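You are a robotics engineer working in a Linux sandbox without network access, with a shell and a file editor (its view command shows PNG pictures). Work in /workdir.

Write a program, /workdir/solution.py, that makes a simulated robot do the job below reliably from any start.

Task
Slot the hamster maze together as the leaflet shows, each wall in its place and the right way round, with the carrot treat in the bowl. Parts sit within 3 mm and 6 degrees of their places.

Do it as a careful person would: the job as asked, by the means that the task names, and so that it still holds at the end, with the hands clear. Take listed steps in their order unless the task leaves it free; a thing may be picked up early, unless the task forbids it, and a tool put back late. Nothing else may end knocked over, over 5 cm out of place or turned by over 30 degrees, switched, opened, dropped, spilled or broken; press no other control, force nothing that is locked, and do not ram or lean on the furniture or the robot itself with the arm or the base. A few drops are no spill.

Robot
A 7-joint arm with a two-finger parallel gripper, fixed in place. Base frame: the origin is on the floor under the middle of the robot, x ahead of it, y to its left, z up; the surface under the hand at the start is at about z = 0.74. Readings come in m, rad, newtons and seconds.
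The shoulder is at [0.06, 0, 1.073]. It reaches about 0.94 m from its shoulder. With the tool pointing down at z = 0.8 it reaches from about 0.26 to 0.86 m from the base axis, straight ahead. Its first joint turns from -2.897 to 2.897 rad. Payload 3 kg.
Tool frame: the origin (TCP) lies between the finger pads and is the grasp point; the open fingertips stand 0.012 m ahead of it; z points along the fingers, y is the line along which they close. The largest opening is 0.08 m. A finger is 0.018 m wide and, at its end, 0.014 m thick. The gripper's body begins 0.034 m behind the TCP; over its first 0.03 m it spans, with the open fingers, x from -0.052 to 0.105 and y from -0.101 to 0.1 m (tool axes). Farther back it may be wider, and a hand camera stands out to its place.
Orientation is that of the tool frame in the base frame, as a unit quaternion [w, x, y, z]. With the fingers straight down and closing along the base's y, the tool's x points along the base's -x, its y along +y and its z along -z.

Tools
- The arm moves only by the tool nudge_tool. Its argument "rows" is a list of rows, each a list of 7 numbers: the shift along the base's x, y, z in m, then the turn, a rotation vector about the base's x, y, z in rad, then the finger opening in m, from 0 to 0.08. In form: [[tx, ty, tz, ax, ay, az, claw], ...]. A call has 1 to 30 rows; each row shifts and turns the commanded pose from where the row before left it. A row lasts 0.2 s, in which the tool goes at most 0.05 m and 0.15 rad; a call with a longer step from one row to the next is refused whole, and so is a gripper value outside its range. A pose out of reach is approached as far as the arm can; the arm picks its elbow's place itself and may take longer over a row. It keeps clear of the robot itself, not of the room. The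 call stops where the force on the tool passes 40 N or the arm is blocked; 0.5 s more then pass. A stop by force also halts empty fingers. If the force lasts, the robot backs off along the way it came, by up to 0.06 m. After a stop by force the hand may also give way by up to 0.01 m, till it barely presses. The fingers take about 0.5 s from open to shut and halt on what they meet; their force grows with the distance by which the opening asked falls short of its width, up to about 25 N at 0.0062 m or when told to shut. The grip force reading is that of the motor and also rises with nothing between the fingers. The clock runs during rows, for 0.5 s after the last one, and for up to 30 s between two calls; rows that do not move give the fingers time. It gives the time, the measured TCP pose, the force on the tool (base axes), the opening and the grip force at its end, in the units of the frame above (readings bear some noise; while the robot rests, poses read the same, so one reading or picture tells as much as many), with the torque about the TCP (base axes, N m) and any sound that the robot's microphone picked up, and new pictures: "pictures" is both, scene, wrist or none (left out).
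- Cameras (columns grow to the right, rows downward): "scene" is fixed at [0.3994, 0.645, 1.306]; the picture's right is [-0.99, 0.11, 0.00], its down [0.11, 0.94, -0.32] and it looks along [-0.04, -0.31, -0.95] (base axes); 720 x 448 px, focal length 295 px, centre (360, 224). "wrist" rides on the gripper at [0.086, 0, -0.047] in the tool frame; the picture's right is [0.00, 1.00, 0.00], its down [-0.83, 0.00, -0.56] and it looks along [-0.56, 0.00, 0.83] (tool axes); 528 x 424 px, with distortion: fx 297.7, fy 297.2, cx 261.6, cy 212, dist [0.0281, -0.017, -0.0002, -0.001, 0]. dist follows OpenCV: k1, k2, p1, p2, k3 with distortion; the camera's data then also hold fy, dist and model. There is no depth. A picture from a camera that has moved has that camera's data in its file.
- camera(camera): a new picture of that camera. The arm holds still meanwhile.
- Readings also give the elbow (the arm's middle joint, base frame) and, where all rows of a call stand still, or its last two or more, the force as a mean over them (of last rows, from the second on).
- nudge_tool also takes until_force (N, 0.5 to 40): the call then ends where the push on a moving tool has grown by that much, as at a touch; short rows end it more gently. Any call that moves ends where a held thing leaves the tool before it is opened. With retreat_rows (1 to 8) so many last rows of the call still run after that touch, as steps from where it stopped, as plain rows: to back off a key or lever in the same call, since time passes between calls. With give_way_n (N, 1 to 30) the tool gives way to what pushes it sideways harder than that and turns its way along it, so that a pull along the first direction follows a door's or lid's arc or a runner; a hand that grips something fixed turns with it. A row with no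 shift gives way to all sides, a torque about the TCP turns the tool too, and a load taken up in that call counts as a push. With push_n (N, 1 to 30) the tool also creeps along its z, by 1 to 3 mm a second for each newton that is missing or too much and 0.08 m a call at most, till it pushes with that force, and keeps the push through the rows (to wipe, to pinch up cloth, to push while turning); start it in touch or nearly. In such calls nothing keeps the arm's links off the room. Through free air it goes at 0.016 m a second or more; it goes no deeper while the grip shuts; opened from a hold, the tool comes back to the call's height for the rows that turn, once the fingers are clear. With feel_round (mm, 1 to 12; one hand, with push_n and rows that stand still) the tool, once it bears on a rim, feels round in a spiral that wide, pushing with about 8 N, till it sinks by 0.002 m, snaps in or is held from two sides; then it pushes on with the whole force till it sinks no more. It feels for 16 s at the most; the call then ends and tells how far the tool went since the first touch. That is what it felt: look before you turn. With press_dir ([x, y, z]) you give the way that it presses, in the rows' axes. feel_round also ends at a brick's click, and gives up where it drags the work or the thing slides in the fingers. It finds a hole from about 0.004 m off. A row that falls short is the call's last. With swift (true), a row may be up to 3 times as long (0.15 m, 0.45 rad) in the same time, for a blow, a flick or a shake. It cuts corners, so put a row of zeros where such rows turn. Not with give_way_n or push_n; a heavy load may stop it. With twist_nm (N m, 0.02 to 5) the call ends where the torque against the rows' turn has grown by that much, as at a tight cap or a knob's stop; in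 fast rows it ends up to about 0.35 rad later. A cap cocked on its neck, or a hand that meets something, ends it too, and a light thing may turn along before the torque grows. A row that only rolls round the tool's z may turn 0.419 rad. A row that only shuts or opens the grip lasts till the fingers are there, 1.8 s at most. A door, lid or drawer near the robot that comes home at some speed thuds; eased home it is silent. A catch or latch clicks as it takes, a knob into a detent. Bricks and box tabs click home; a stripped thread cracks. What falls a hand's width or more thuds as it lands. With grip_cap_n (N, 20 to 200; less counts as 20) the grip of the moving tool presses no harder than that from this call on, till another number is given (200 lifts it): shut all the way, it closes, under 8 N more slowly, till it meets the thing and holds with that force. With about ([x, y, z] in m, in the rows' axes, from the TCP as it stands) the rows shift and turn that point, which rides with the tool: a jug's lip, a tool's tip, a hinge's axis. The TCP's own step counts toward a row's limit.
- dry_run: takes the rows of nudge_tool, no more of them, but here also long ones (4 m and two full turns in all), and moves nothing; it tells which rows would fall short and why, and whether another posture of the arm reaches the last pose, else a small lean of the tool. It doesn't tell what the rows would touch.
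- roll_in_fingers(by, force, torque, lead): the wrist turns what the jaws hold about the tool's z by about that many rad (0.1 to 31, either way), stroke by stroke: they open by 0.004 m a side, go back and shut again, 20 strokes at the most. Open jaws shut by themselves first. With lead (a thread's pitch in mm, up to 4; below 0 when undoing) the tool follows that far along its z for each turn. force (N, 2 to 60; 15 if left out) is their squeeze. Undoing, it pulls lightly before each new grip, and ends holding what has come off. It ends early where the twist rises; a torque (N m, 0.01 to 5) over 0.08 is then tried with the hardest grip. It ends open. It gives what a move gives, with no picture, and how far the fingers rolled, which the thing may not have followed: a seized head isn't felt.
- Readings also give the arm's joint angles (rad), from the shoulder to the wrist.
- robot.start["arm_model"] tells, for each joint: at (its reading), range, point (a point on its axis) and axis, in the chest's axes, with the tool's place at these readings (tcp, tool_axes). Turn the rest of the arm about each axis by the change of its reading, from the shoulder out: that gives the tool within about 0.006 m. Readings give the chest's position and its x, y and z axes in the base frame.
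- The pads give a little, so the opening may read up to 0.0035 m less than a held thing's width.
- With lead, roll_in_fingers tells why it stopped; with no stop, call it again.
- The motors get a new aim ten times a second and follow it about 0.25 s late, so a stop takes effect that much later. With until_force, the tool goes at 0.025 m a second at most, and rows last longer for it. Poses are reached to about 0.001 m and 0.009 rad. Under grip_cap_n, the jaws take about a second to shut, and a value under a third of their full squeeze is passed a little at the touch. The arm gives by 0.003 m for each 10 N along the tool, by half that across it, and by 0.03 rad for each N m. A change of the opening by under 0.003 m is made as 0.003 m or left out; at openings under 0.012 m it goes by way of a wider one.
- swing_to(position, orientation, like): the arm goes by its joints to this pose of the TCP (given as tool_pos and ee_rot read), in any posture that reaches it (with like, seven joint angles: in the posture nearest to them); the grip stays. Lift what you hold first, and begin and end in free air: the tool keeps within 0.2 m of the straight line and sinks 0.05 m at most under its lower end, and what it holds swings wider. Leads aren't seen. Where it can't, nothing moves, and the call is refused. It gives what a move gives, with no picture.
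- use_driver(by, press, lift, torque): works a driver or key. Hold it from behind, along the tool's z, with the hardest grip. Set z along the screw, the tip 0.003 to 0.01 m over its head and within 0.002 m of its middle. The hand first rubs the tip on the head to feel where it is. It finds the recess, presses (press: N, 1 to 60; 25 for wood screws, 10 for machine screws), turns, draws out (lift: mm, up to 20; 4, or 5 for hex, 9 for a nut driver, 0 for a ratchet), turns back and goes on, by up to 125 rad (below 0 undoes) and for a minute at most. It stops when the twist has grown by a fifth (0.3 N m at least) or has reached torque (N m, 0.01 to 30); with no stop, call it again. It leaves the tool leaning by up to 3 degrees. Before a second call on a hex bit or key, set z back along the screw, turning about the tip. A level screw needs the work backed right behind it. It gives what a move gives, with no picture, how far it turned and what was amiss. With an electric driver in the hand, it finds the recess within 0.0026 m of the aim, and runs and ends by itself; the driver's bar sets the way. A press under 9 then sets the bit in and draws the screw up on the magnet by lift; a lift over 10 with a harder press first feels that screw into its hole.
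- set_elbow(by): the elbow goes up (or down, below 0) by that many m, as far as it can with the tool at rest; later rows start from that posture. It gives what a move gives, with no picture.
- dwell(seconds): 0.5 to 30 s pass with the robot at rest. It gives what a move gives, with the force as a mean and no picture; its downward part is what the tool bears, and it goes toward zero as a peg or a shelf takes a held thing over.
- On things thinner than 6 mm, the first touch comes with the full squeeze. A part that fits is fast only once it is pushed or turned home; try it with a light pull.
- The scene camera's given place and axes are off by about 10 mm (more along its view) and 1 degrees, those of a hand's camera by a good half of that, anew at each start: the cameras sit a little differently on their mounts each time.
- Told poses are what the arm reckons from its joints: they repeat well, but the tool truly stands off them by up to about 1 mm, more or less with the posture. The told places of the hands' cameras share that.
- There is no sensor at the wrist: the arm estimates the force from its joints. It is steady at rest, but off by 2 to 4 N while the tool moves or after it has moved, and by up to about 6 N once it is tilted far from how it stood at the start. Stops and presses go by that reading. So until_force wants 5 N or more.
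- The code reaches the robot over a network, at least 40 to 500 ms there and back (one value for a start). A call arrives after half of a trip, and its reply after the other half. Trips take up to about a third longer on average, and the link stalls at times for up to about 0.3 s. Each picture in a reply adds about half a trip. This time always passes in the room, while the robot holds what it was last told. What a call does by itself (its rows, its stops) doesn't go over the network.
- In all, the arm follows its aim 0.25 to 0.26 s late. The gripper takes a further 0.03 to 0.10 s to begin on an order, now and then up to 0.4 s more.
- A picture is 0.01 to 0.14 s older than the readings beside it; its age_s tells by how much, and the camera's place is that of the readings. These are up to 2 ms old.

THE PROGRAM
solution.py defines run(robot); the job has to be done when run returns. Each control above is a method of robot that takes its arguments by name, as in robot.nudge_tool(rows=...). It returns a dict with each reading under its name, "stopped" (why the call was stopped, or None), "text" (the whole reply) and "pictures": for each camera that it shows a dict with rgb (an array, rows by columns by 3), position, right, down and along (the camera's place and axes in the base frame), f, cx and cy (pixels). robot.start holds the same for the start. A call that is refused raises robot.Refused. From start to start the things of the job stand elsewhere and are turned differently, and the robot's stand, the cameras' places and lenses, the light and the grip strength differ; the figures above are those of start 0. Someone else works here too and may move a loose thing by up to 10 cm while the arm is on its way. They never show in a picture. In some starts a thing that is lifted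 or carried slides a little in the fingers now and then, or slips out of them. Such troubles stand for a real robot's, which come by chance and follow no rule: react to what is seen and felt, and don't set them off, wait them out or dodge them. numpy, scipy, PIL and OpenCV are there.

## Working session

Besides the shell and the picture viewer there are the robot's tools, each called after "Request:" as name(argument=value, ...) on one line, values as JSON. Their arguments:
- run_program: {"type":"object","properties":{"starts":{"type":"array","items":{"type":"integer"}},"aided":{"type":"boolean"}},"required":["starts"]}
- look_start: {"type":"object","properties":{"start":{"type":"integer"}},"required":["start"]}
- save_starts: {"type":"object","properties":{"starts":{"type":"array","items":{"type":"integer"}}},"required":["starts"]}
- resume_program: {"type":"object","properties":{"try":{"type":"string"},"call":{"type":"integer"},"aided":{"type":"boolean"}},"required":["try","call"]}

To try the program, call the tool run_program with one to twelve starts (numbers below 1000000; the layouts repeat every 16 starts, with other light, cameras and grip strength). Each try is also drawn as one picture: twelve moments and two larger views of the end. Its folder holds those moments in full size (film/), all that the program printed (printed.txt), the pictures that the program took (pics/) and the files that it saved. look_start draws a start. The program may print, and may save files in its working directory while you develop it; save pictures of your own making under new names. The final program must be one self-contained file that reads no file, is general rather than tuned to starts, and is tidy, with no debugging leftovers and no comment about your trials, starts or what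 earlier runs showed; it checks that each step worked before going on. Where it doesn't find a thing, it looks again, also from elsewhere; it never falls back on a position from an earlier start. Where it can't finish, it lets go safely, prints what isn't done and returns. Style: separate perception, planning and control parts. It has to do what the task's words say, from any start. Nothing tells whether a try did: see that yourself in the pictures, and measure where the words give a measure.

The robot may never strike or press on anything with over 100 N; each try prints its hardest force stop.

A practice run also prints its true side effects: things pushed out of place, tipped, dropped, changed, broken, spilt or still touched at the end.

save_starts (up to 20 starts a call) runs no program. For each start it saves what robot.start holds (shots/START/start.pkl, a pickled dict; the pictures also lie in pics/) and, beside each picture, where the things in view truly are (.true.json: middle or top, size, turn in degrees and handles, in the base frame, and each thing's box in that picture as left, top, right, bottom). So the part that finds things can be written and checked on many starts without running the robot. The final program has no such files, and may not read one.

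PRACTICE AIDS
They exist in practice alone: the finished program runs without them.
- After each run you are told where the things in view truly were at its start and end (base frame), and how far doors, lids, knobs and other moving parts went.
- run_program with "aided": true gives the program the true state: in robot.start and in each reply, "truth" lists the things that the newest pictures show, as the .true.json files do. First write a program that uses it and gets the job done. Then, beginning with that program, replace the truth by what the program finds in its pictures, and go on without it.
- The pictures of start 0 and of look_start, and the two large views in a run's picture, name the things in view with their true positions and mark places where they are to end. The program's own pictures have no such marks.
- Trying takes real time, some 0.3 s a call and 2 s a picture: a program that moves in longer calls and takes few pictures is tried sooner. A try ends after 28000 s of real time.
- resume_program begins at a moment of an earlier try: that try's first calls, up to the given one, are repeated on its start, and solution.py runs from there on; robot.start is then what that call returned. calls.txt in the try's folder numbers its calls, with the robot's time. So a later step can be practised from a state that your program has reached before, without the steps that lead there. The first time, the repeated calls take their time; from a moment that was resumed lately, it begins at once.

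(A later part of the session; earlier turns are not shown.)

```bash
cd /workdir && cat src/50_plan.py; cat dev.py; cat ed.py; cat mkres.py; cat dev_wall.py d2.py d1.py d_one.py
```

```text
# ----------------------------------------------------------------------------------------------
# Planning
# ----------------------------------------------------------------------------------------------

def tool_down(position, yaw=0.0, lean=0.0):
    """Fingers down, closing along x with the camera toward -y; then leant (camera lower) and turned about z."""
    down = np.array([[0, -1, 0, 0], [-1, 0, 0, 0], [0, 0, -1, 0], [0, 0, 0, 1.0]])
    return pose(position, yaw * EZ) @ pose(rotvec=lean * EX) @ down


def camera_at(position, yaw=0.0, lean=0.0):
    return tool_down(position, yaw, lean) @ pose(-MOUNT[:3, 3])


def yaw_of(tool):
    return np.arctan2(-tool[1, 1], -tool[0, 1])


def viewpoint(target, distance, yaw=0.0, lean=0.0, swing=0.0):
    """The tool pose that shows the target from a distance, clear of the fingers; `swing` takes it round to one side."""
    tool = tool_down(target, yaw, lean) @ pose(-MOUNT[:3, 3] - distance * np.array([-0.45, 0, 0.89]))
    return turned(tool, swing * pose(rotvec=yaw * EZ)[:3, 1], target)


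class Reach:
    """The arm's kinematics with the elbow straight up, for poses in the board frame."""

    MARGINS = np.array([0.1, 0.1, 0.1, 0.12, 0.2, 0.15, 0.15])
    LEAST_BEND, NEAREST, MIDDLE = 0.7, 0.26, 0.5

    def __init__(self, start):
        model = start["arm_model"]
        self.chest = pose(start["chest position"])
        self.points, self.axes, self.at = (np.array(model[key], float) for key in ("point", "axis", "at"))
        self.axes = unit(self.axes)
        self.tool = pose(model["tcp"], Rotation.from_matrix(np.array(model["tool_axes"]).T).as_rotvec())
        self.low, self.high = np.array(model["range"]).T + [self.MARGINS, -self.MARGINS]
        self.low[3] = self.LEAST_BEND
        self.board = np.eye(4)

    def forward(self, joints):
        """The tool's pose in the chest's frame, and its Jacobian."""
        frame, points, axes = np.eye(4), [], []
        for point, axis, angle in zip(self.points, self.axes, joints - self.at):
            points.append(apply(frame, point))
            axes.append(frame[:3, :3] @ axis)
            step = pose(rotvec=angle * axis)
            step[:3, 3] = point - step[:3, :3] @ point
            frame = frame @ step
        frame = frame @ self.tool
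        return frame, np.hstack([np.cross(axes, frame[:3, 3] - np.array(points)), axes]).T

    def bearing(self, target):
        position = (inverse(self.chest) @ self.board @ target)[:3, 3] - self.points[0]
        return np.arctan2(position[1], position[0])

    def roll(self, target):
        """About where the last joint stands for this pose."""
        closing = (self.board @ target)[:3, 1]
        middle = (self.low[6] + self.high[6]) / 2
        return (self.bearing(target) + np.arctan2(closing[0], closing[1]) - middle + np.pi) % (2 * np.pi) - np.pi + middle

    def joints(self, target):
        """Joint angles that reach the pose with room to spare, or None."""
        goal = inverse(self.chest) @ self.board @ target
        if np.linalg.norm(goal[:2, 3]) < self.NEAREST:
            return None
        joints = np.clip([self.bearing(target), 0.4, 0, 1.8, 0, 0.9, self.roll(target)], self.low, self.high)
        for _ in range(25):
            frame, jacobian = self.forward(joints)
            error = np.concatenate(difference(goal, frame))
            if np.abs(error).max() < 5e-4:
                return joints
            jacobian[:, 2] = 0
            step = jacobian.T @ np.linalg.solve(jacobian @ jacobian.T + 1e-4 * np.eye(6), error)
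            joints = np.clip(joints + step / max(1, np.abs(step).max() / 0.4), self.low, self.high)
        return None

    def easy(self, target):
        """The pose, moved toward the middle of the arm's range as far as needed to be easily reached, or None."""
        shoulder = apply(inverse(self.board) @ self.chest, self.points[0])
        outward = (target[:3, 3] - shoulder) * (1, 1, 0)
        way = unit(outward) * np.sign(self.MIDDLE - np.linalg.norm(outward))
        for distance in np.arange(0, 0.16, 0.015):
            joints = self.joints(shifted(target, distance * way))
            if joints is not None and joints[3] > 1.0:
                return shifted(target, distance * way)
        return None

    def route(self, start, goal, step=np.inf):
        """Poses from start to goal, at most about `step` apart, that turn the wrist the way which its last joint allows."""
        turn = (self.bearing(goal) - self.roll(goal)) - (self.bearing(start) - self.roll(start))
        shift, rest = difference(goal, turned(start, turn * EZ, start[:3, 3]))
        rest = pose(rotvec=-turn * EZ)[:3, :3] @ rest
        here = start[:3, 3]
        count = 1 + int(max(abs(turn) / 2.0, (np.linalg.norm(shift) + 0.13 * abs(turn)) / step))
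        return [shifted(turned(turned(start, k * rest, here), k * turn * EZ, here), k * shift)
                for k in np.arange(1, count + 1) / count]


def box_points(box, spacing):
    axes = [np.linspace(-half, half, max(int(np.ceil(2 * half / spacing)), 1) + 1) for half in box.half]
    points = np.stack(np.meshgrid(*axes), axis=-1).reshape(-1, 3)
    return apply(box.frame, points[np.any(np.abs(points) > box.half - 1e-9, axis=1)])


HAND_POINTS = np.vstack([box_points(Box.between(low, high), 0.008) for low, high in (
    ((-0.020, -0.101, -0.110), (0.020, 0.101, -0.034)),
    ((-0.052, -0.030, -0.110), (0.035, 0.030, -0.044)),
    ((0.065, -0.022, -0.110), (0.125, 0.022, -0.058)),
    ((0.082, -0.008, -0.058), (0.090, 0.008, -0.046)),
    ((-0.050, -0.050, -0.200), (0.050, 0.050, -0.110)))])
LEAFLET_ROOM = Box.between((-0.25, 0.225, -0.1), (0.35, 0.5, 0.26))
SLIDE, STEEPEST_LEAN = 0.018, 68 * DEG


def room_for_hand(tool, opening, obstacles, rises=(0.0, 0.02, 0.04, 0.07)):
    """The least gap between the hand and the obstacles as it comes straight down to a pose; below 0 if too tight."""
    fingers = np.vstack([box_points(box, 0.004) for box in finger_boxes(tool, opening)])
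    body = apply(tool, HAND_POINTS)
    room = np.inf
    for box in obstacles + [LEAFLET_ROOM]:
        if box.distance(tool[:3, 3]) < 0.25:
            for rise in rises:
                room = min(room, box.distance(body + rise * EZ).min() - 0.006,
                           box.distance(fingers + rise * EZ).min() - 0.0015)
                if room < 0:
                    return room
    return room


def travel_height(way, opening, load, obstacles):
    """How high the TCP has to be along a way for the hand and its load (boxes in the tool frame) to pass over everything."""
    cell, corner = 0.004, np.array([-0.9, -0.9])
    skyline = np.full((450, 450), TABLE_Z, np.float32)
    for corners in sorted((box_points(box, np.inf) for box in obstacles), key=lambda corners: corners[:, 2].max()):
        cv2.fillConvexPoly(skyline, cv2.convexHull(np.int32((corners[:, :2] - corner) / cell)), float(corners[:, 2].max()))
    skyline = ndimage.maximum_filter(skyline, 9)
    points = np.vstack([HAND_POINTS] + [box_points(box, 0.015) for box in finger_boxes(np.eye(4), opening)]
                       + [box_points(box, 0.015) + SLIDE * EZ for box in load])
    height = 0.0
    for tool in way:
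        x, y, z = apply(tool, points).T
        rows, columns = np.clip(np.int32(([y, x] - corner[:, None]) / cell), 0, len(skyline) - 1)
        height = max(height, np.max(skyline[rows, columns] - z) + tool[2, 3] + 0.015)
    return height


def holds(part):
    """Ways to hold a part, as (cost, the tool's pose in the part's frame)."""
    found = []
    if isinstance(part, Wall):
        for yaw, along, lean, depth in product((90, -90), (0, 5, -5, 10, -10, 30, -30, 40, -40, 50, -50, 60, -60),
                                               (0, 10, 20, 30), (20, 11)):
            hold = tool_down((along * MM, 0, part.shape.height - depth * MM), yaw * DEG, lean * DEG)
            if wall_box(part.shape, np.eye(4)).distance(apply(hold, HAND_POINTS)).min() > 0.008:
                found.append((abs(along) / 30 + lean / 8 + (20 - depth) / 8, hold))
    elif isinstance(part, Post):
        found += [(0, tool_down(POST_NECK_Z * EZ, yaw * DEG)) for yaw in range(0, 360, 15)]
        for yaw, lean, back in product(range(0, 360, 30), np.array([0, 20, -20, 45, -45, 55, -55, 65, -65, 88, -88]), (0, 8.5, 10)):
            if lean or not back:
                grip = (0, -np.sign(lean) * back * MM, POST_HEAD_Z - 0.004 * (abs(lean) < 30))
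                found.append((2 + abs(lean) / 60 + back / 10, pose(rotvec=yaw * DEG * EZ) @ tool_down(grip, 0, lean * DEG)))
    else:
        bowl = isinstance(part, Bowl)
        fingertip = BOWL_HEIGHT - 0.0125 if bowl else CARROT_SIDE / 2 - 0.007
        yaws = ([(yaw, 0) for yaw in range(0, 360, 15)] if bowl else
                [(yaw + skew, abs(skew) / 15) for yaw in range(0, 360, 90) for skew in (0, 7, -7, 18, -18)])
        for lean in np.array([0, 15, -15, 23, -23, 32, -32, 45, -45]) * DEG:
            z = fingertip + 0.012 * np.cos(lean) + 0.009 * abs(np.sin(lean))
            for yaw, cost in yaws:
                hold = pose(rotvec=yaw * DEG * EZ) @ tool_down((0, -0.008 * np.sin(lean), z), 0, lean)
                found.append((cost + abs(lean) / (25 * DEG), hold))
    return found


def homes(part, floor):
    """The poses in which a part is at home."""
    if isinstance(part, Wall):
        turns = (0, 180) if part.symmetric else (0,)
    else:
        turns = range(0, 360, 90 if isinstance(part, Carrot) else 15)
    return [floor @ part.home @ pose(rotvec=turn * DEG * EZ) for turn in turns]


def nearest_home(part, floor):
    return min(homes(part, floor), key=lambda home: np.linalg.norm(difference(home, part.frame)[1]))


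def at_home(part, floor):
    home = nearest_home(part, floor)
    shift = apply(part.frame, part.middle) - apply(home, part.middle)
    if isinstance(part, Wall):
        return above_home(part, floor) and shift[2] < 0.0022 and abs(part.frame[2, 0]) < DEG
    return np.linalg.norm(shift) < 0.002 and tilt(part.frame) < 5 * DEG


def above_home(part, floor):
    """Whether a wall or a post has entered its place, though it may lean or not be right down."""
    feet = np.outer((-1, 1), part.shape.half * EX) if isinstance(part, Wall) else np.zeros((1, 3))
    offsets = apply(inverse(nearest_home(part, floor)) @ part.frame, feet) - feet
    return np.abs(offsets[:, :2]).max() < 0.004 and offsets[:, 2].max() < part.entry - 0.001 and tilt(part.frame) < 10 * DEG


def slot_of(wall):
    """The rack slot that a wall stands in, turned the wall's way, or None."""
    for slot, turn in product(RACKS[LONG] + RACKS[CROSS], (0, np.pi)):
        slot = slot @ pose(rotvec=turn * EZ)
        (along, across, up), (roll, pitch, yaw) = difference(inverse(slot) @ wall.frame, np.eye(4))
        if abs(along) < 0.06 and max(abs(across), abs(up)) < 0.003 and abs(roll) < 8 * DEG and max(abs(pitch), abs(yaw)) < DEG:
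            return slot
    return None


def free_slots(wall, obstacles):
    """The poses in which a wall can be stood in its rack."""
    slots = [slot @ pose(rotvec=turn * EZ) for slot in RACKS[wall.shape] for turn in (0, np.pi)]
    return [slot for slot in slots
            if all(box.distance(box_points(wall_box(wall.shape, slot), 0.01)).min() > 0.008 for box in obstacles)]


def open_width(part):
    return part.width + (0.020 if isinstance(part, Wall) else 0.016)


def way_out(part):
    """The first shift of a part that has been gripped. A leaning post may reach through a doorway and is drawn out lengthwise."""
    return 0.09 * part.frame[:3, 2] if isinstance(part, Post) and 15 * DEG < tilt(part.frame) < 70 * DEG else 0.015 * EZ


def strain(tool, opening, obstacles, reach):
    """What it costs to be tight for room or at arm's length; infinite where the hand can't get to."""
    room = room_for_hand(tool, opening, obstacles) if -tool[2, 2] > np.cos(STEEPEST_LEAN) else -1
    postures = [reach.joints(shifted(tool, rise * EZ)) for rise in (0, 0.13)] if room >= 0 else [None]
    if any(joints is None for joints in postures):
        return np.inf
    return 0.5 * max(0.0, 1 - room / 0.005) + 10 * max(0.0, 0.95 - postures[0][3])


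def awkward(tool, reach):
    """What it costs to have the wrist turned far, or the tool leaning."""
    return 0.25 * (reach.roll(tool) + 0.8) ** 2 + np.arccos(-np.clip(tool[2, 2], -1, 1)) / (60 * DEG) + 3 * abs(tool[2, 1])


def plan_carry(part, candidates, goals, obstacles, reach):
    """The best hold with which the part can be taken and set at one of the goals: (hold, goal) or None."""
    best_cost, best = np.inf, None
    for cost, hold in sorted(((cost + awkward(part.frame @ hold, reach), hold) for cost, hold in candidates),
                             key=lambda item: item[0]):
        if cost >= best_cost:
            break
        cost += strain(part.frame @ hold, open_width(part), obstacles, reach)
        for goal in sorted(goals, key=lambda goal: awkward(goal @ hold, reach)):
            total = cost + 0.3 * awkward(goal @ hold, reach)
            if total >= best_cost:
                break
            total += strain(goal @ hold, part.width + 0.009, obstacles, reach)
            if total < best_cost:
                best_cost, best = total, (hold, as_held(part, goal, hold))
    return best


def plan_tipping(bowl, obstacles, reach):
    """A hold and a goal that turn a bowl which is not upright far enough for it to fall onto its next side."""
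    candidates = [(back / 10, shifted(tool_down(bowl.middle, yaw, lean * DEG), back * MM * bowl.frame[2, :3]))
                  for yaw, lean, back in product((0, np.pi), range(-180, 180, 5), (3, 8))]
    middle = apply(bowl.frame, bowl.middle)
    goal = shifted(turned(bowl.frame, -60 * DEG * bowl.frame[:3, 0], middle), 0.006 * EZ)
    return plan_carry(bowl, candidates, [goal], obstacles, reach)


def slides(part, obstacles):
    """The ways in which a part can be slid, as lists of poses, those that end most in the open first.

    A lying post swings about its tip, and never over a step, from which it would roll away; other parts go straight.
    """
    def room(frame):
        return min(box.distance(apply(frame, body)).min() for box in standing + [LEAFLET_ROOM])

    if isinstance(part, Post):
        ways = [[turned(part.frame, side * turn * DEG * EZ, part.frame[:3, 3]) for turn in range(0, 100, 10)] for side in (-1, 1)]
    else:
        ways = [[shifted(part.frame, length * MM * way) for length in range(0, 160, 10)] for way in Outline.circle(0 * EZ, 1, 24).points]
    box = part.boxes(np.eye(4))[-1]
    body, start, found = box_points(box, 0.01), (part.frame @ box.frame)[:3, 3], []
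    standing = [box for box in obstacles if box_points(box, np.inf)[:, 2].max() > apply(part.frame, body)[:, 2].min() + 0.005]
    for way in ways:
        for count, frame in enumerate(way[1:], 2):
            end = apply(frame, body).mean(axis=0)
            if room(frame) < min(room(part.frame), 0.003) - MM or end[1] < min(start[1], TABLE_EDGE_Y + 0.04):
                break
            drop = ground_level(start) - ground_level(end + 0.02 * unit(end - start))
            if drop and isinstance(part, Post):
                break
            found.append((0.3 * np.linalg.norm(end - start) + abs(drop) - min(room(frame), 0.07), way[:count]))
    return [way for _, way in sorted(found, key=lambda item: item[0]) if len(way) > 2]


def plan_rakes(part, post, obstacles, reach):
    """Ways to slide a small part with a post's tip, in it or behind it: (hold, the post's poses, where the part ends)."""
    inside = isinstance(part, Bowl) and tilt(part.frame) < 20 * DEG
    contacts, radius = (np.outer((0.09, 0.07), EZ), POST_RADIUS) if isinstance(part, Post) else ([part.middle], 0.6 * part.width)
    upright = [(cost, hold) for cost, hold in holds(post) if cost == 0]
    for way, contact in product(slides(part, obstacles), contacts):
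        points = np.array([apply(frame, contact) for frame in way])
        back = np.full(len(way), POST_RADIUS - BOWL_BORE if inside else POST_RADIUS + radius)
        back[0] = 0 if inside else back[0] + 0.0025
        tips = points - back[:, None] * unit(np.gradient(points, axis=0)) - min(radius / 2, 0.006) * EZ
        if min(box.distance(tips + POST_RADIUS * EZ).min() for box in obstacles) > POST_RADIUS + 0.0007:
            plan = plan_carry(post, upright, [pose(tips[0], turn * DEG * EZ) for turn in range(0, 360, 30)], obstacles, reach)
            if plan:
                yield plan[0], [shifted(plan[1], tip - tips[0]) for tip in tips], way[-1]


def plan_drags(part, obstacles, reach):
    """Ways to slide a part under one fingertip of the wide open tool: (the tool's pose, the shift)."""
    def feasible(tool):
        return strain(tool, WIDE_OPEN, obstacles, reach) < np.inf

    point = apply(part.frame, part.middle) + EZ * part.width / 2
    tools = [tool_down(point, yaw * DEG, lean * DEG) @ pose(rotvec=-side * roll * DEG * EX)
             @ pose((0, side * (WIDE_OPEN / 2 + 0.007), -FINGERTIP))
             for yaw, lean, roll, side in product(range(0, 360, 10), (0, 12, -12), (0, 5), (-1, 1))]
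    tools = list(islice(filter(feasible, sorted(tools, key=lambda tool: awkward(tool, reach))), 12))
    for way in slides(part, obstacles)[:60]:
        shift = way[-1][:3, 3] - way[0][:3, 3]
        for tool in tools:
            if all(feasible(shifted(tool, share * shift)) for share in (1, 0.5, 0.25, 0.75)):
                yield tool, shift
                break


def resting_places(post, obstacles):
    """Free places on the board where a post can be laid down."""
    places = [axis_frame((x, y, BOARD_Z + 0.006), unit(way + 0.04 * EZ)) @ pose(-post.middle)
              for x, y in ((-0.215, -0.115), (0.215, -0.135), (0.3, -0.135)) for way in Outline.circle(0 * EZ, 1, 12).points]
    axis = np.linspace(0, POST_HEIGHT, 12)[:, None] * EZ
    return [place for place in places if all(ground_level(point) == BOARD_Z for point in apply(place, axis))
            and all(box.distance(apply(place, axis) + 0.008 * EZ).min() > 0.01 for box in obstacles)]




# ---- development log (not part of the final program)
import pickle as _pickle, time as _time, base64 as _b64, traceback as _tb
np.set_printoptions(precision=1, suppress=True, linewidth=190)
_BEFORE = [None]; _LAST = [0]; _STATE = {}; _RESUME = None; _LOG = []; _JOB = [None]; _N = [0]; _TXT = []; _TRUTH = {}; _SUM = []
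_print = print
def _log(*a): _TXT.append(' '.join(str(x) for x in a))
def print(*a): _log('>>', *a); _print(f'#{_N[0]}', *a)
def _r(T, ref=None):
    d, r = difference(T, np.eye(4) if ref is None else ref); return f"{d*1000} {r/DEG}"
def _truth(part):
    arm = _JOB[0].arm; reply = arm.robot.last
    c = [t for t in reply.get('truth') or [] if all(w in t['name'] for w in part.name.split()) and 'centre' in t]
    if not c or part.frame is None: return ''
    ref = apply(part.frame, part.middle)
    t = min(c, key=lambda t: np.linalg.norm(apply(inverse(arm.frame), t['centre']) - ref))
    return f"TRUE c{apply(inverse(arm.frame), t['centre'])*1000} yaw {t['yaw']-np.arctan2(arm.frame[1,0],arm.frame[0,0])/DEG:.0f} tilt {t['tilt']} z{(np.array(t['foot_top_z'])-.765)*1000}"
def _p(part, frame=None):
    frame = part.frame if frame is None else frame
    if frame is None: return 'None'
    return f"c{apply(frame, part.middle)*1000} yaw {np.arctan2(frame[1,0],frame[0,0])/DEG:.1f} roll {np.arctan2(frame[2,1],frame[2,2])/DEG:.1f} pitch {-np.arcsin(frame[2,0])/DEG:.1f}"
class _Robot:
    def __init__(self, robot):
        self._r = robot; self.start = robot.start; self.last = {}; self.Refused = robot.Refused
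        if _RESUME: self.start = {**_pickle.loads(_b64.b64decode(_RESUME))['start'], **robot.start}
    def __getattr__(self, name):
        f = getattr(self._r, name)
        def call(**k):
            job = _JOB[0]
            _STATE[_N[0]] = dict(frames=[(p.frame, p.rest, p in job.done) for p in job.parts], held=job.held is not None, floor=job.survey and job.survey.floor, before=_BEFORE[0])
            rep = f(**k); _N[0] += 1
            if name == 'camera':
                self.last = rep
                d = {c: {**p, 'rgb': cv2.imencode('.png', np.asarray(p['rgb'], np.uint8))[1]} for c, p in rep['pictures'].items()}
                _LOG.append(dict(n=_N[0], pictures=d, truth=rep.get('truth'), gap=job.arm.gap, held=job.held and (job.held.part.name, job.held.in_hand), frames=[(p.name, p.frame) for p in job.parts], floor=job.survey and job.survey.floor))
                _LAST[0] = len(_LOG) - 1
            elif name != 'dry_run':
                A = job.arm; T = inverse(A.frame) @ tool_pose(rep)
                extra = [l[:100] for l in rep['text'].split('\n') if 'sound' in l or 'hear' in l or 'reach' in l]
                _log(f"   #{_N[0]} {name[:5]} t{rep['clock']:.0f} at{T[:3,3]*1000} off{_r(T, A.aim)} F{A.frame[:3,:3].T@rep['contact_force']} gap {rep['finger_gap']*1000:.1f} q3 {rep['joint angles'][2]:.2f}", ('TOUCH' if 'changed by as much' in (rep['stopped'] or '') else (rep['stopped'] or '').replace('stopped in ','')[:45]), *extra)
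            return rep
        return call
def _wrap(cls, name, after=None, before=None):
    f = cls[name] if isinstance(cls, dict) else getattr(cls, name)
    def g(self, *a, **k):
        if before: before(self, *a, **k)
        r = f(self, *a, **k)
        if after: after(self, r, *a, **k)
        return r
    if isinstance(cls, dict): cls[name] = g
    else: setattr(cls, name, g)
def _after_measure(self, r, view): _log(f"  pic{len(_LOG)-1} measure {self.share:.2f} {r} slid {_r(self.in_hand, self.gripped)}")
_wrap(HeldRound, 'measure', _after_measure); _wrap(HeldWall, 'measure', _after_measure)
_wrap(Job, 'sight_load', lambda self, r: _log('  sight', _p(self.held.part), _truth(self.held.part)))
def _before_fit(self, part): _log(f'== {part.name} (call {_N[0]})'); _SUM.append(_N[0])
_wrap(Job, 'overview', lambda self, r, wall: _log(f' overview pics {len(_LOG)-2} {len(_LOG)-1}'))
_wrap(Job, 'fit', before=_before_fit)
_wrap(Job, 'take', before=lambda self, part, hold: _log(f" take {_p(part)} hold {hold[:3,3]*1000} lean {np.arcsin(-hold[2,0])/DEG:.0f}", _truth(part)))
_wrap(Job, 'find', lambda self, r, part: _log(f" found pic{len(_LOG)-1} {_p(part)}", _truth(part)))
_wrap(globals(), 'confirm', lambda part, r, *a: _log(f" confirm pic{len(_LOG)-1} {part.name} {r[1]:.2f} {_p(part, r[0])}", _truth(part)))
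for _f in ('locate_bowl', 'locate_carrot', 'locate_post'):
    _wrap(globals(), _f, lambda part, r, *a: _log(f" locate pic{len(_LOG)-1} {r[1]:.2f} {_p(part, r[0])}"))
_wrap(globals(), 'carrot_in_bowl', lambda part, r, *a: _log(f" carrot in bowl pic{len(_LOG)-1} {r}", _truth(part)))
_wrap(Job, 'find_maze_floor', lambda self, r: _log('board', _r(self.survey.board), 'quality', round(self.survey.quality, 2), 'mount', _r(self.survey.mount, MOUNT)))
_wrap(Job, 'read_rack', lambda self, r, shape: _log('rack', [(w.colour, np.round(w.frame[:2, 3] * 1000, 1).tolist(), round(np.arctan2(w.frame[1,0], w.frame[0,0]) / DEG)) for w in self.walls(shape)]))
def _init(self, r, robot):
    _JOB[0] = self
    if _RESUME:
        st = _pickle.loads(_b64.b64decode(_RESUME)); _N[0] = st['call']
        self.survey = Survey.__new__(Survey); self.survey.__dict__.update(st['survey']); self.set_board(self.survey.board)
        for p, (f, rest, d) in zip(self.parts, st['frames']):
            p.frame, p.rest = f, rest
            if d: self.done.append(p)
        self.prepare = lambda: None
_wrap(Job, '__init__', _init)
_wrap(Survey, 'follow_floor', lambda self, r, views: np.allclose(r, np.eye(4)) or _log(' floor moved', _r(self.floor)))
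_wrap(globals(), 'place_in_slot', lambda views, r, *a: _log(f" in slot pic{len(_LOG)-1} {r[1]:.2f} {r[0][:3,3]*1000}"))
_wrap(Job, 'rises', lambda self, r, goal: _log('  rises', r * 1000))
_wrap(Job, 'press_home', lambda self, r, wall: _log(' pressed', _p(wall)))
_wrap(Job, 'rack', before=lambda self: _log(' rack'))
_run = run
def run(robot):
    t0 = _time.time()
    try: _run(_Robot(robot))
    except Exception: print(_tb.format_exc()[-700:])
    finally:
        sv = _JOB[0].survey
        _pickle.dump(dict(start={k: _JOB[0].start[k] for k in ('arm_model', 'chest position')}, log=_LOG, state=_STATE, survey=sv and dict(board=sv.board, mount=sv.mount, edge_bias=sv.edge_bias)), open('log.pkl', 'wb'))
        open('log.txt', 'w').write('\n'.join(_TXT) + '\n')
        _print('calls', np.diff(_SUM + [_N[0]]).tolist(), 'pics', len(_LOG), 'real', round(_time.time() - t0))
_wrap(Job, 'drag', lambda self, r, part, plan: _log(' dragged', _p(part)), before=lambda self, part, plan: _log(' drag', _p(part)))
_wrap(Job, 'rake', lambda self, r, part, plan: _log(' raked', _p(part)), before=lambda self, part, plan: _log(' rake', _p(part)))
def sub(path, old, new):
    s=open(path).read(); assert s.count(old)==1, (path, old[:60], s.count(old)); open(path,'w').write(s.replace(old,new))
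def between(path, start, end, new):
    s=open(path).read(); i=s.index(start); j=s.index(end,i) if end else len(s); open(path,'w').write(s[:i]+new+s[j:])
B,K,S,P,L,A,J=('src/'+n+'.py' for n in '10_base 20_kit 30_see 40_parts 50_plan 60_arm 70_job'.split())
"""mkres.py TRY CALL [extra.py]: dev build that resumes from a logged state."""
import sys,pickle,base64,glob,os
os.system('./build.sh dev')
d=glob.glob(f'runs/{sys.argv[1]}')[0]; call=int(sys.argv[2]); L=pickle.load(open(d+'/log.pkl','rb'))
st=L['state'][call]
import numpy as np
blob=base64.b64encode(pickle.dumps(dict(call=call,survey={**L['survey'],'floor':np.eye(4) if st.get('floor') is None else st['floor']},frames=st['frames'],start=L['start']))).decode()
s=open('solution.py').read()+f"\n_RESUME = {blob!r}\n"
for f in sys.argv[3:]: s+=open(f).read()
open('solution.py','w').write(s); print(os.path.basename(d),[int(x[2]) for x in st['frames']])

def _wall_build(self):
    self.prepare()
    for (x, y, z, rx, rz), part in zip(DROPS, [p for p in self.parts if p not in self.done and isinstance(p, Wall)]):
        frame = pose((x * MM, y * MM, z * MM), rz * DEG * EZ) @ part.frame @ pose(rotvec=rx * DEG * EX) @ inverse(pose(part.frame[:3, 3])) if False else \
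            pose((x * MM, y * MM, z * MM), (rz * DEG + np.arctan2(part.frame[1, 0], part.frame[0, 0])) * EZ) @ pose(rotvec=rx * DEG * EX)
        self.before = self.overview(part); b = len(_LOG)
        plan = plan_carry(part, [(c, h) for c, h in holds(part) if in_sight(part, h)], [frame], self.obstacles(part), self.reach)
        if not plan: print('no plan for drop', part.name); continue
        try:
            self.take(part, plan[0]); self.travel(plan[1] @ inverse(self.held.in_hand))
            self.arm.opening = 0.03; self.arm.move(rest=3)
        except Trouble as t: print('drop:', t)
        self.held = None; part.frame = frame
        self.arm.move(at_height(self.arm.aim, max(self.arm.aim[2, 3], .22)))
        print(f'DROP {part.name} call {_N[0]} before {b-2}')
        AFTER(self, part)
def _just_look(self, part):
    frame, part.frame = part.frame, None
    self.overview(part); part.frame = frame
    t = min([t for t in self.arm.robot.last['truth'] if all(w in t['name'] for w in part.name.split())], key=lambda t: np.linalg.norm(apply(inverse(self.arm.frame), t['centre']) - frame[:3, 3]))
    c = apply(inverse(self.arm.frame), t['centre']); print(_truth(part)); part.frame = None
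    for yaw, swing in ((30, -22), (30, 22)): self.look_at(c, 0.27, yaw * DEG, part, swing * DEG)
    print('pics', len(_LOG) - 4)
AFTER = _just_look
Job.build = _wall_build
DROPS=[(-290,-20,95,0,2),(-120,20,90,3,5),(-260,75,80,2,-3),(-20,-20,90,-2,0),(205,10,75,0,3),(150,20,85,2,4),(250,16,70,-2,0),(300,16,70,3,5),(60,10,90,0,10)]
DROPS = [(-95, -10, 100, -3, 3, 0), (-30, -10, 100, -4, -4, 0), (30, 10, 100, 2, -4, 0), (80,-104,3,0,-8,0), (-250,30,100,4,0,0), (0,-19,85,0,7,0)]

def _few(self):
    self.prepare()
    for part in [p for p in self.parts if p not in self.done][:COUNT]:
        ok = self.fit(part); print('fit', part.name, ok, _truth(part))
        if not ok: break
        self.done.append(part)
Job.build = _few
```

```bash
cd /workdir && cat src/30_see.py; cat t_fw.py
```

```text
# ----------------------------------------------------------------------------------------------
# Perception
# ----------------------------------------------------------------------------------------------

class Picture:
    """A picture with its lens, the told pose of its camera (base frame) and the finger opening at the time."""

    def __init__(self, data, gap):
        self.rgb = np.asarray(data["rgb"], np.float32)
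        self.size = np.array(self.rgb.shape[1::-1])
        self.focal = np.array([data["f"], data.get("fy", data["f"])], float)
        self.centre = np.array([data["cx"], data["cy"]], float)
        self.dist = np.array(data.get("dist", np.zeros(5)), float)
        axes = Rotation.from_matrix(np.array([data["right"], data["down"], data["along"]]).T)
        self.told = pose(data["position"], axes.as_rotvec())
        self.gap = gap

    @property
    def pixels(self):
        return np.stack(np.meshgrid(*map(np.arange, self.size)), axis=-1)

    def project(self, eye, points):
        """Pixels of the points, for the camera pose `eye` given in the points' frame."""
        local = apply(inverse(eye), points)
        depth = np.maximum(local[..., 2], 1e-4)
        x, y = local[..., 0] / depth, local[..., 1] / depth
        r2 = np.minimum(x * x + y * y, 2.0)
        k1, k2, p1, p2, k3 = self.dist
        gain = 1 + r2 * (k1 + r2 * (k2 + r2 * k3))
        flat = np.stack([x * gain + 2 * p1 * x * y + p2 * (r2 + 2 * x * x),
                         y * gain + 2 * p2 * x * y + p1 * (r2 + 2 * y * y)], axis=-1)
        return np.where(x[..., None] ** 2 + y[..., None] ** 2 < 9, flat * self.focal + self.centre, -1e4)

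    def rays(self, eye, pixels):
        flat = (np.asarray(pixels, float).reshape(-1, 1, 2) - self.centre) / self.focal
        flat = cv2.undistortPoints(flat, np.eye(3), self.dist).reshape(-1, 2)
        return unit(np.c_[flat, np.ones(len(flat))]) @ eye[:3, :3].T

    def on_level(self, eye, pixels, z):
        rays = self.rays(eye, pixels)
        return eye[:3, 3] + rays * ((z - eye[2, 3]) / np.minimum(rays[:, 2:], -1e-3))

    def contains(self, pixels, border=0):
        return np.all((pixels >= border) & (pixels <= self.size - 1 - border), axis=-1)


def tool_pose(reply):
    w, x, y, z = reply["ee_rot"]
    return pose(reply["tool_pos"], Rotation.from_quat([x, y, z, w]).as_rotvec())


def sample(image, pixels):
    """Interpolated values of an image at a 2-D array of pixels."""
    pixels = pixels.astype(np.float32)
    return cv2.remap(image, pixels[..., 0], pixels[..., 1], cv2.INTER_CUBIC, borderMode=cv2.BORDER_REPLICATE)


def hidden(boxes, eye, points):
    result = np.zeros(np.shape(points)[:-1], bool)
    for box in boxes:
        result |= box.entered(eye[:3, 3], points) < 1
    return result


def distance_from(boxes, points):
    return np.min([box.distance(points) for box in boxes], axis=0)


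@dataclass
class Outline:
    """Points on edges, each with the edge's direction and the way toward its stronger side."""
    points: np.ndarray
    along: np.ndarray
    toward: np.ndarray

    @staticmethod
    def line(start, end, toward, count):
        start, end = np.asarray(start, float), np.asarray(end, float)
        points = start + np.outer((np.arange(count) + 0.5) / count, end - start)
        return Outline(points, np.tile(unit(end - start), (count, 1)), np.tile(toward, (count, 1)))

    @staticmethod
    def circle(centre, radius, count, outward=1):
        angle = np.arange(count) * 2 * np.pi / count
        radial = np.c_[np.cos(angle), np.sin(angle), np.zeros(count)]
        return Outline(np.asarray(centre) + radius * radial, np.cross(EZ, radial), outward * radial)

    @staticmethod
    def join(parts):
        return Outline(*(np.vstack([getattr(p, name) for p in parts]) for name in ("points", "along", "toward")))

    def only(self, keep):
        return Outline(self.points[keep], self.along[keep], self.toward[keep])

    def moved(self, frame):
        return Outline(apply(frame, self.points), self.along @ frame[:3, :3].T, self.toward @ frame[:3, :3].T)

    def normals(self, picture, eye):
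        """The directions across the edges in a picture, toward their stronger side."""
        pixels = picture.project(eye, self.points)
        along, toward = (picture.project(eye, self.points + 1e-4 * way) - pixels for way in (self.along, self.toward))
        normals = unit(along)[:, ::-1] * (1, -1)
        return normals * np.where(np.sum(normals * toward, axis=1) < 0, -1, 1)[:, None]


class Edges:
    """Where the edges of an outline are found in a picture, within `reach` pixels of where they are expected."""

    STEP = 0.5

    def __init__(self, picture, image, eye, outline, reach, contrast):
        outline = outline.only(picture.contains(picture.project(eye, outline.points), 4))
        self.picture, self.sought = picture, len(outline.points)
        self.points, self.pixels, self.normals = np.zeros((0, 3)), np.zeros((0, 2)), np.zeros((0, 2))
        if not self.sought:
            return
        pixels, normals = picture.project(eye, outline.points), outline.normals(picture, eye)
        along = normals[:, ::-1] * (1, -1)
        offsets = np.arange(-reach - 2, reach + 2.01, self.STEP)
        line = pixels[:, None] + offsets[:, None] * normals[:, None]
        profile = np.mean([sample(image, line + k * along[:, None]) for k in (-1, 0, 1)], axis=0)
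        slope = ndimage.gaussian_filter1d(profile, 1.2, axis=1, order=1, mode="nearest") / self.STEP
        if slope.ndim == 3:
            slope = np.linalg.norm(slope, axis=2)
        peak = 3 + np.argmax((slope * np.exp(-0.35 * (offsets / reach) ** 2))[:, 3:-3], axis=1)
        before, top, after = (slope[np.arange(len(peak)), peak + k] for k in (-1, 0, 1))
        found = (top > contrast) & (top >= before) & (top >= after)
        offset = offsets[peak] + self.STEP * 0.5 * (after - before) / np.maximum(2 * top - before - after, 1e-9)
        self.points, self.normals = outline.points[found], normals[found]
        self.pixels = (pixels + offset[:, None] * normals)[found]

    def misses(self, eye):
        """How many pixels the outline lies off the found edges, for a camera pose in the outline's frame."""
        return np.sum((self.picture.project(eye, self.points) - self.pixels) * self.normals, axis=1)

    def share(self, eye, within=1.0):
        return np.sum(np.abs(self.misses(eye)) < within) / max(self.sought, 1)


def robust_fit(misses, start, spread, scale):
    """The parameters that fit the misses (pixels) best, against outliers; each is expected within `spread` of 0."""
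    spread = np.asarray(spread, float)

    def residuals(scaled):
        miss = misses(scaled * spread)
        return np.r_[np.sign(miss) * np.sqrt(np.log1p((miss / scale) ** 2)), scaled]

    return least_squares(residuals, np.asarray(start) / spread, method="lm", max_nfev=25 * len(spread)).x * spread


def floor_outline(eye):
    """The edges of the maze floor that stand out against something darker from this camera pose."""
    parts = []
    (hx, hy), (gx, gy) = FLOOR_HALF, GROOVE_HALF
    for side in (-1, 1):
        if side * eye[0, 3] < hx:
            parts.append(Outline.line((side * hx, -hy, 0), (side * hx, hy, 0), -side * EX, 40))
        if side * eye[1, 3] < hy:
            parts.append(Outline.line((-hx, side * hy, 0), (hx, side * hy, 0), -side * EY, 30))
        for y in GROOVE_Y:
            parts.append(Outline.line((-gx, y + side * gy, 0), (gx, y + side * gy, 0), side * EY, 24))
            parts.append(Outline.line((side * gx, y - gy / 4, 0), (side * gx, y + gy / 4, 0), side * EX, 2))
    parts += [Outline.circle((*hole, 0), POST_HOLE_RADIUS, 10) for hole in POST_HOLES.values()]
    parts.append(Outline.circle((*BOWL_SEAT, 0), BOWL_SEAT_RADIUS, 24))
    return Outline.join(parts)


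def rail_outline():
    """The edges of the rails' top faces."""
    parts = []
    for shape, frames in RACKS.items():
        for frame in frames:
            half, z, (along, across) = shape.rail_half, RAIL_Z - BOARD_Z, frame[:3, :2].T
            for side in (-1, 1):
                for y, inward in zip(side * np.array(RAIL_SIDES), (side, -side)):
                    parts.append(Outline.line(*apply(frame, [(-half, y, z), (half, y, z)]), inward * across, 8))
                for end in (-1, 1):
                    parts.append(Outline.line(*apply(frame, [(end * half, side * y, z) for y in RAIL_SIDES]), -end * along, 1))
    return Outline.join(parts)


def wood_edges(picture, eye, outline, blockers, reach):
    outline = outline.only(~hidden(blockers, eye, outline.points))
    return Edges(picture, picture.rgb[..., :2].mean(axis=2), eye, outline, reach, 5.0)


def find_board(pictures, tool):
    """A rough pose of the board in the base frame, from its pattern of bare wood and grey-green mat."""
    cell, half = 0.006, 85
    xs, ys = np.arange(-0.8, 1.5, cell), np.arange(-1.4, 1.4, cell)
    grid = np.stack([*np.meshgrid(xs, ys), np.full((len(ys), len(xs)), TABLE_HEIGHT + 0.014)], axis=-1)
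    seen = np.zeros(grid.shape[:2], np.float32)
    for picture in pictures:
        red, _, blue = cv2.split(cv2.GaussianBlur(picture.rgb, (0, 0), 1.0))
        pixels = picture.project(picture.told, grid)
        valid = picture.contains(pixels)
        valid[valid] = ~hidden(finger_boxes(tool, picture.gap, 0.006), picture.told, grid[valid])
        valid = valid.astype(np.float32)
        wood = sample((red - blue) / (red + blue + 60) + 0.15 * np.log(red + 20), pixels) * valid
        around = cv2.GaussianBlur(wood, (0, 0), 8) / (cv2.GaussianBlur(valid, (0, 0), 8) + 1e-3)
        seen += np.clip((wood - around) / 0.08, -1, 1) * valid

    def within(points, low, high, margin=0.0):
        return np.all((points[..., :2] > np.subtract(low, margin)) & (points[..., :2] < np.add(high, margin)), axis=-1)

    steps = np.arange(-half, half + 1) * cell
    patch = np.stack([*np.meshgrid(steps, steps), np.zeros((len(steps),) * 2)], axis=-1)
    middles = grid[half:-half, half:-half, :2]
    best_score, best = -np.inf, None
    for yaw in np.arange(0, 360, 3) * DEG:
        local = apply(pose(rotvec=-yaw * EZ), patch)
        pattern = within(local, BOARD_LOW, BOARD_HIGH, 0.035) - 2.0 * within(local, BOARD_LOW, BOARD_HIGH)
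        pattern[(np.abs(local[..., 0]) > 0.17) & (local[..., 1] > -0.08)] = 0
        pattern[within(local, np.negative(FLOOR_HALF), FLOOR_HALF)] = 1
        score = cv2.matchTemplate(seen, pattern.astype(np.float32), cv2.TM_CCORR)
        row, column = np.unravel_index(np.argmax(score), score.shape)
        if score[row, column] > best_score:
            best_score, best = score[row, column], pose((*middles[row, column], TABLE_HEIGHT - TABLE_Z), yaw * EZ)
    return best


def match_floor(picture, board):
    """Sharpens a rough board pose by the floor's grooves. Returns the pose and how alike they look (up to 1)."""
    cell = 0.0015
    xs, ys = np.arange(-104, 105) * cell, np.arange(-92, 93) * cell
    x, y = np.meshgrid(xs, ys)
    pattern = (np.abs(x) < FLOOR_HALF[0]) & (np.abs(y) < FLOOR_HALF[1])
    for groove in GROOVE_Y:
        pattern &= (np.abs(y - groove) > GROOVE_HALF[1]) | (np.abs(x) > GROOVE_HALF[0])

    def detail(image):
        return cv2.GaussianBlur(image, (0, 0), 1.2) - cv2.GaussianBlur(image, (0, 0), 8)

    pattern, play = detail(pattern.astype(np.float32)), 50
    wide = np.meshgrid(np.arange(-104 - play, 105 + play) * cell, np.arange(-92 - play, 93 + play) * cell)
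    grid = np.stack([*wide, np.zeros_like(wide[0])], axis=-1)
    best_score, best = -np.inf, board
    for yaw in np.arange(-10, 10.1, 1.0) * DEG:
        frame = board @ pose(rotvec=yaw * EZ)
        flat = sample(picture.rgb[..., 0].copy(), picture.project(inverse(frame) @ picture.told, grid))
        _, score, _, (column, row) = cv2.minMaxLoc(cv2.matchTemplate(detail(flat), pattern, cv2.TM_CCOEFF_NORMED))
        if score > best_score:
            best_score, best = score, frame @ pose(((column - play) * cell, (row - play) * cell, 0))
    return best, best_score


class Survey:
    """Where the board stands, how the wrist camera truly sits on its mount, and where the loose floor has slid to."""

    def __init__(self, pictures, board, blockers):
        def eyes(p):
            self.board, self.mount = board @ pose(p[:3], p[3:6]), MOUNT @ pose(p[6:9], p[9:12])
            return [self.tool(picture) @ self.mount for picture in pictures]

        fit = np.zeros(13)
        spread = [0.02, 0.02, 0.002, 0.001, 0.001, 0.05] + [0.004] * 3 + [0.012] * 3 + [0.3]
        for reach, scale in ((16, 4.0), (8, 2.0), (3, 0.7), (2, 0.5)):
            edges = [wood_edges(picture, eye, floor_outline(eye),
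                                blockers + finger_boxes(self.tool(picture), picture.gap, 0.004), reach)
                     for picture, eye in zip(pictures, eyes(fit))]
            fit = robust_fit(lambda p: np.concatenate([e.misses(eye) - p[12] for e, eye in zip(edges, eyes(p))]),
                             fit, spread, scale)
        self.quality = min(e.share(eye, 1.5) for e, eye in zip(edges, eyes(fit)))
        self.edge_bias, self.floor = fit[12], np.eye(4)

    def tool(self, picture):
        """The tool's pose in the board frame when a wrist picture was taken, as the arm reckons it."""
        return inverse(self.board) @ picture.told @ inverse(MOUNT)

    def view(self, picture, blockers):
        tool = self.tool(picture)
        return View(picture, tool, tool @ self.mount, blockers + finger_boxes(tool, picture.gap, 0.001))

    def sighted(self, view, floor=True, rails=True):
        """The view with the arm's own error taken out, as far as the floor or the rails show in the picture."""
        def corrected(p):
            return shifted(turned(view.tool, p[3:6], view.tool[:3, 3]), p[:3])

        fit = np.zeros(7)
        blockers = [Box(box.frame, box.half + 0.002) for box in view.blockers]
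        outline = Outline.join([floor_outline(view.eye).moved(self.floor)] * floor + [rail_outline()] * rails)
        for reach in (4, 2):
            edges = wood_edges(view.picture, corrected(fit) @ self.mount, outline, blockers, reach)
            fit = robust_fit(lambda p: edges.misses(corrected(p) @ self.mount) - self.edge_bias - p[6],
                             fit, [0.0005] * 3 + [0.001] * 3 + [0.2], 0.5)
        return View(view.picture, corrected(fit), corrected(fit) @ self.mount, view.blockers)

    def follow_floor(self, views):
        """Notes where the floor lies now, if it has slid. Returns the move."""
        def frame_of(p):
            return self.floor @ pose((p[0], p[1], 0), p[2] * EZ)

        def misses(p):
            return np.concatenate([e.misses(inverse(frame_of(p)) @ view.eye) - self.edge_bias for e, view in zip(edges, views)])

        results = []
        for reaches in ((2,), (5, 2), (14, 6, 2)):
            fit = np.zeros(3)
            for reach in reaches:
                edges = [view.edges(view.picture.rgb[..., :2].mean(axis=2), frame_of(fit), floor_outline(view.eye), reach, 5.0)
                         for view in views]
                fit = robust_fit(misses, fit, (0.01, 0.01, 0.03), max(0.25 * reach, 0.5))
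            results.append((np.sum(np.abs(misses(fit)) < 0.7) * (1.1 if len(reaches) == 1 else 1), fit))
        fit = max(results, key=lambda result: result[0])[1]
        if np.abs(fit * (1, 1, FLOOR_HALF[0])).max() < 0.0012:
            return np.eye(4)
        before, self.floor = self.floor, frame_of(fit)
        return self.floor @ inverse(before)


@dataclass
class View:
    """A wrist picture with the poses of tool and camera in the board frame, and what may block the sight."""
    picture: Picture
    tool: np.ndarray
    eye: np.ndarray
    blockers: list

    def shows(self, points):
        return (self.picture.contains(self.picture.project(self.eye, points), 2)
                & ~hidden(self.blockers, self.eye, points))

    def depths(self):
        """For each pixel, how far off the nearest known thing is."""
        here = self.eye[:3, 3]
        ahead = here + self.picture.rays(self.eye, self.picture.pixels)
        return np.min([box.entered(here, ahead) for box in self.blockers + fixed_boxes()], axis=0).reshape(self.picture.size[::-1])

    def colours(self, points):
        return sample(self.picture.rgb, self.picture.project(self.eye, points).reshape(1, -1, 2))[0]

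    def edges(self, image, frame, outline, reach, contrast):
        """Finds the visible edges of an outline that is given in `frame`."""
        outline = outline.only(~hidden(self.blockers, self.eye, apply(frame, outline.points)))
        return Edges(self.picture, image, inverse(frame) @ self.eye, outline, reach, contrast)


from t_cf2 import *
import sys
def cases(name):
    R=load('runs/'+name); txt=open(R.dir+'/log.txt').read()
    for m in re.finditer(r'DROP (\w+) (\w+) wall call \d+ before (\d+).*?overview pics (\d+).*?(TRUE .*?)\n',txt,re.S):
        b,k=int(m.group(3)),int(m.group(4)); P=R.parts(k)
        i=max(i for i,p in enumerate(P) if p.name==f'{m.group(1)} {m.group(2)} wall' and p.frame is None and R.parts(b)[i].frame is not None)
        yield R,P[i],i,b,k,m.group(5)
def desc(w,f): return f"c{apply(f,w.middle)*1000} yaw {np.arctan2(f[1,0],f[0,0])/DEG:.0f} tilt {tilt(f)/DEG:.0f} pitch {np.arcsin(f[2,0])/DEG:.0f}"
def draw(v,w,f,im=None):
    s=w.shape; c=np.array([(-s.half,0,0),(s.half,0,0),(s.half,0,s.height),(-s.half,0,s.height)])
    im=np.ascontiguousarray(v.picture.rgb if im is None else im).copy(); px=v.picture.project(v.eye,apply(f,c)).round().astype(np.int32)
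    cv2.polylines(im,[px],True,(255,0,255),1); cv2.line(im,tuple(px[2]),tuple(px[3]),(0,255,255),1); return im
if __name__=='__main__':
    ims=[]
    for R,w,i,b,k,tr in list(cases(sys.argv[1]))[:7]:
        views=[R.view(j,i) for j in (k,k+1)]; before=[R.view(j,i) for j in (b,b+1)]
        w.rest=R.parts(b)[i].frame
        t=time.time(); f=search_wall(w,views,before); close=[R.view(j,i) for j in (k+2,k+3)]
        g,sh=locate_wall(w,views+close,f)
        print(w.name,desc(w,f),'|',desc(w,g),round(sh,2),'|',tr,round(time.time()-t,1))
        ims+=[draw(v,w,g)[:330] for v in close]
    sheet(ims,cols=4,scale=.7)
```

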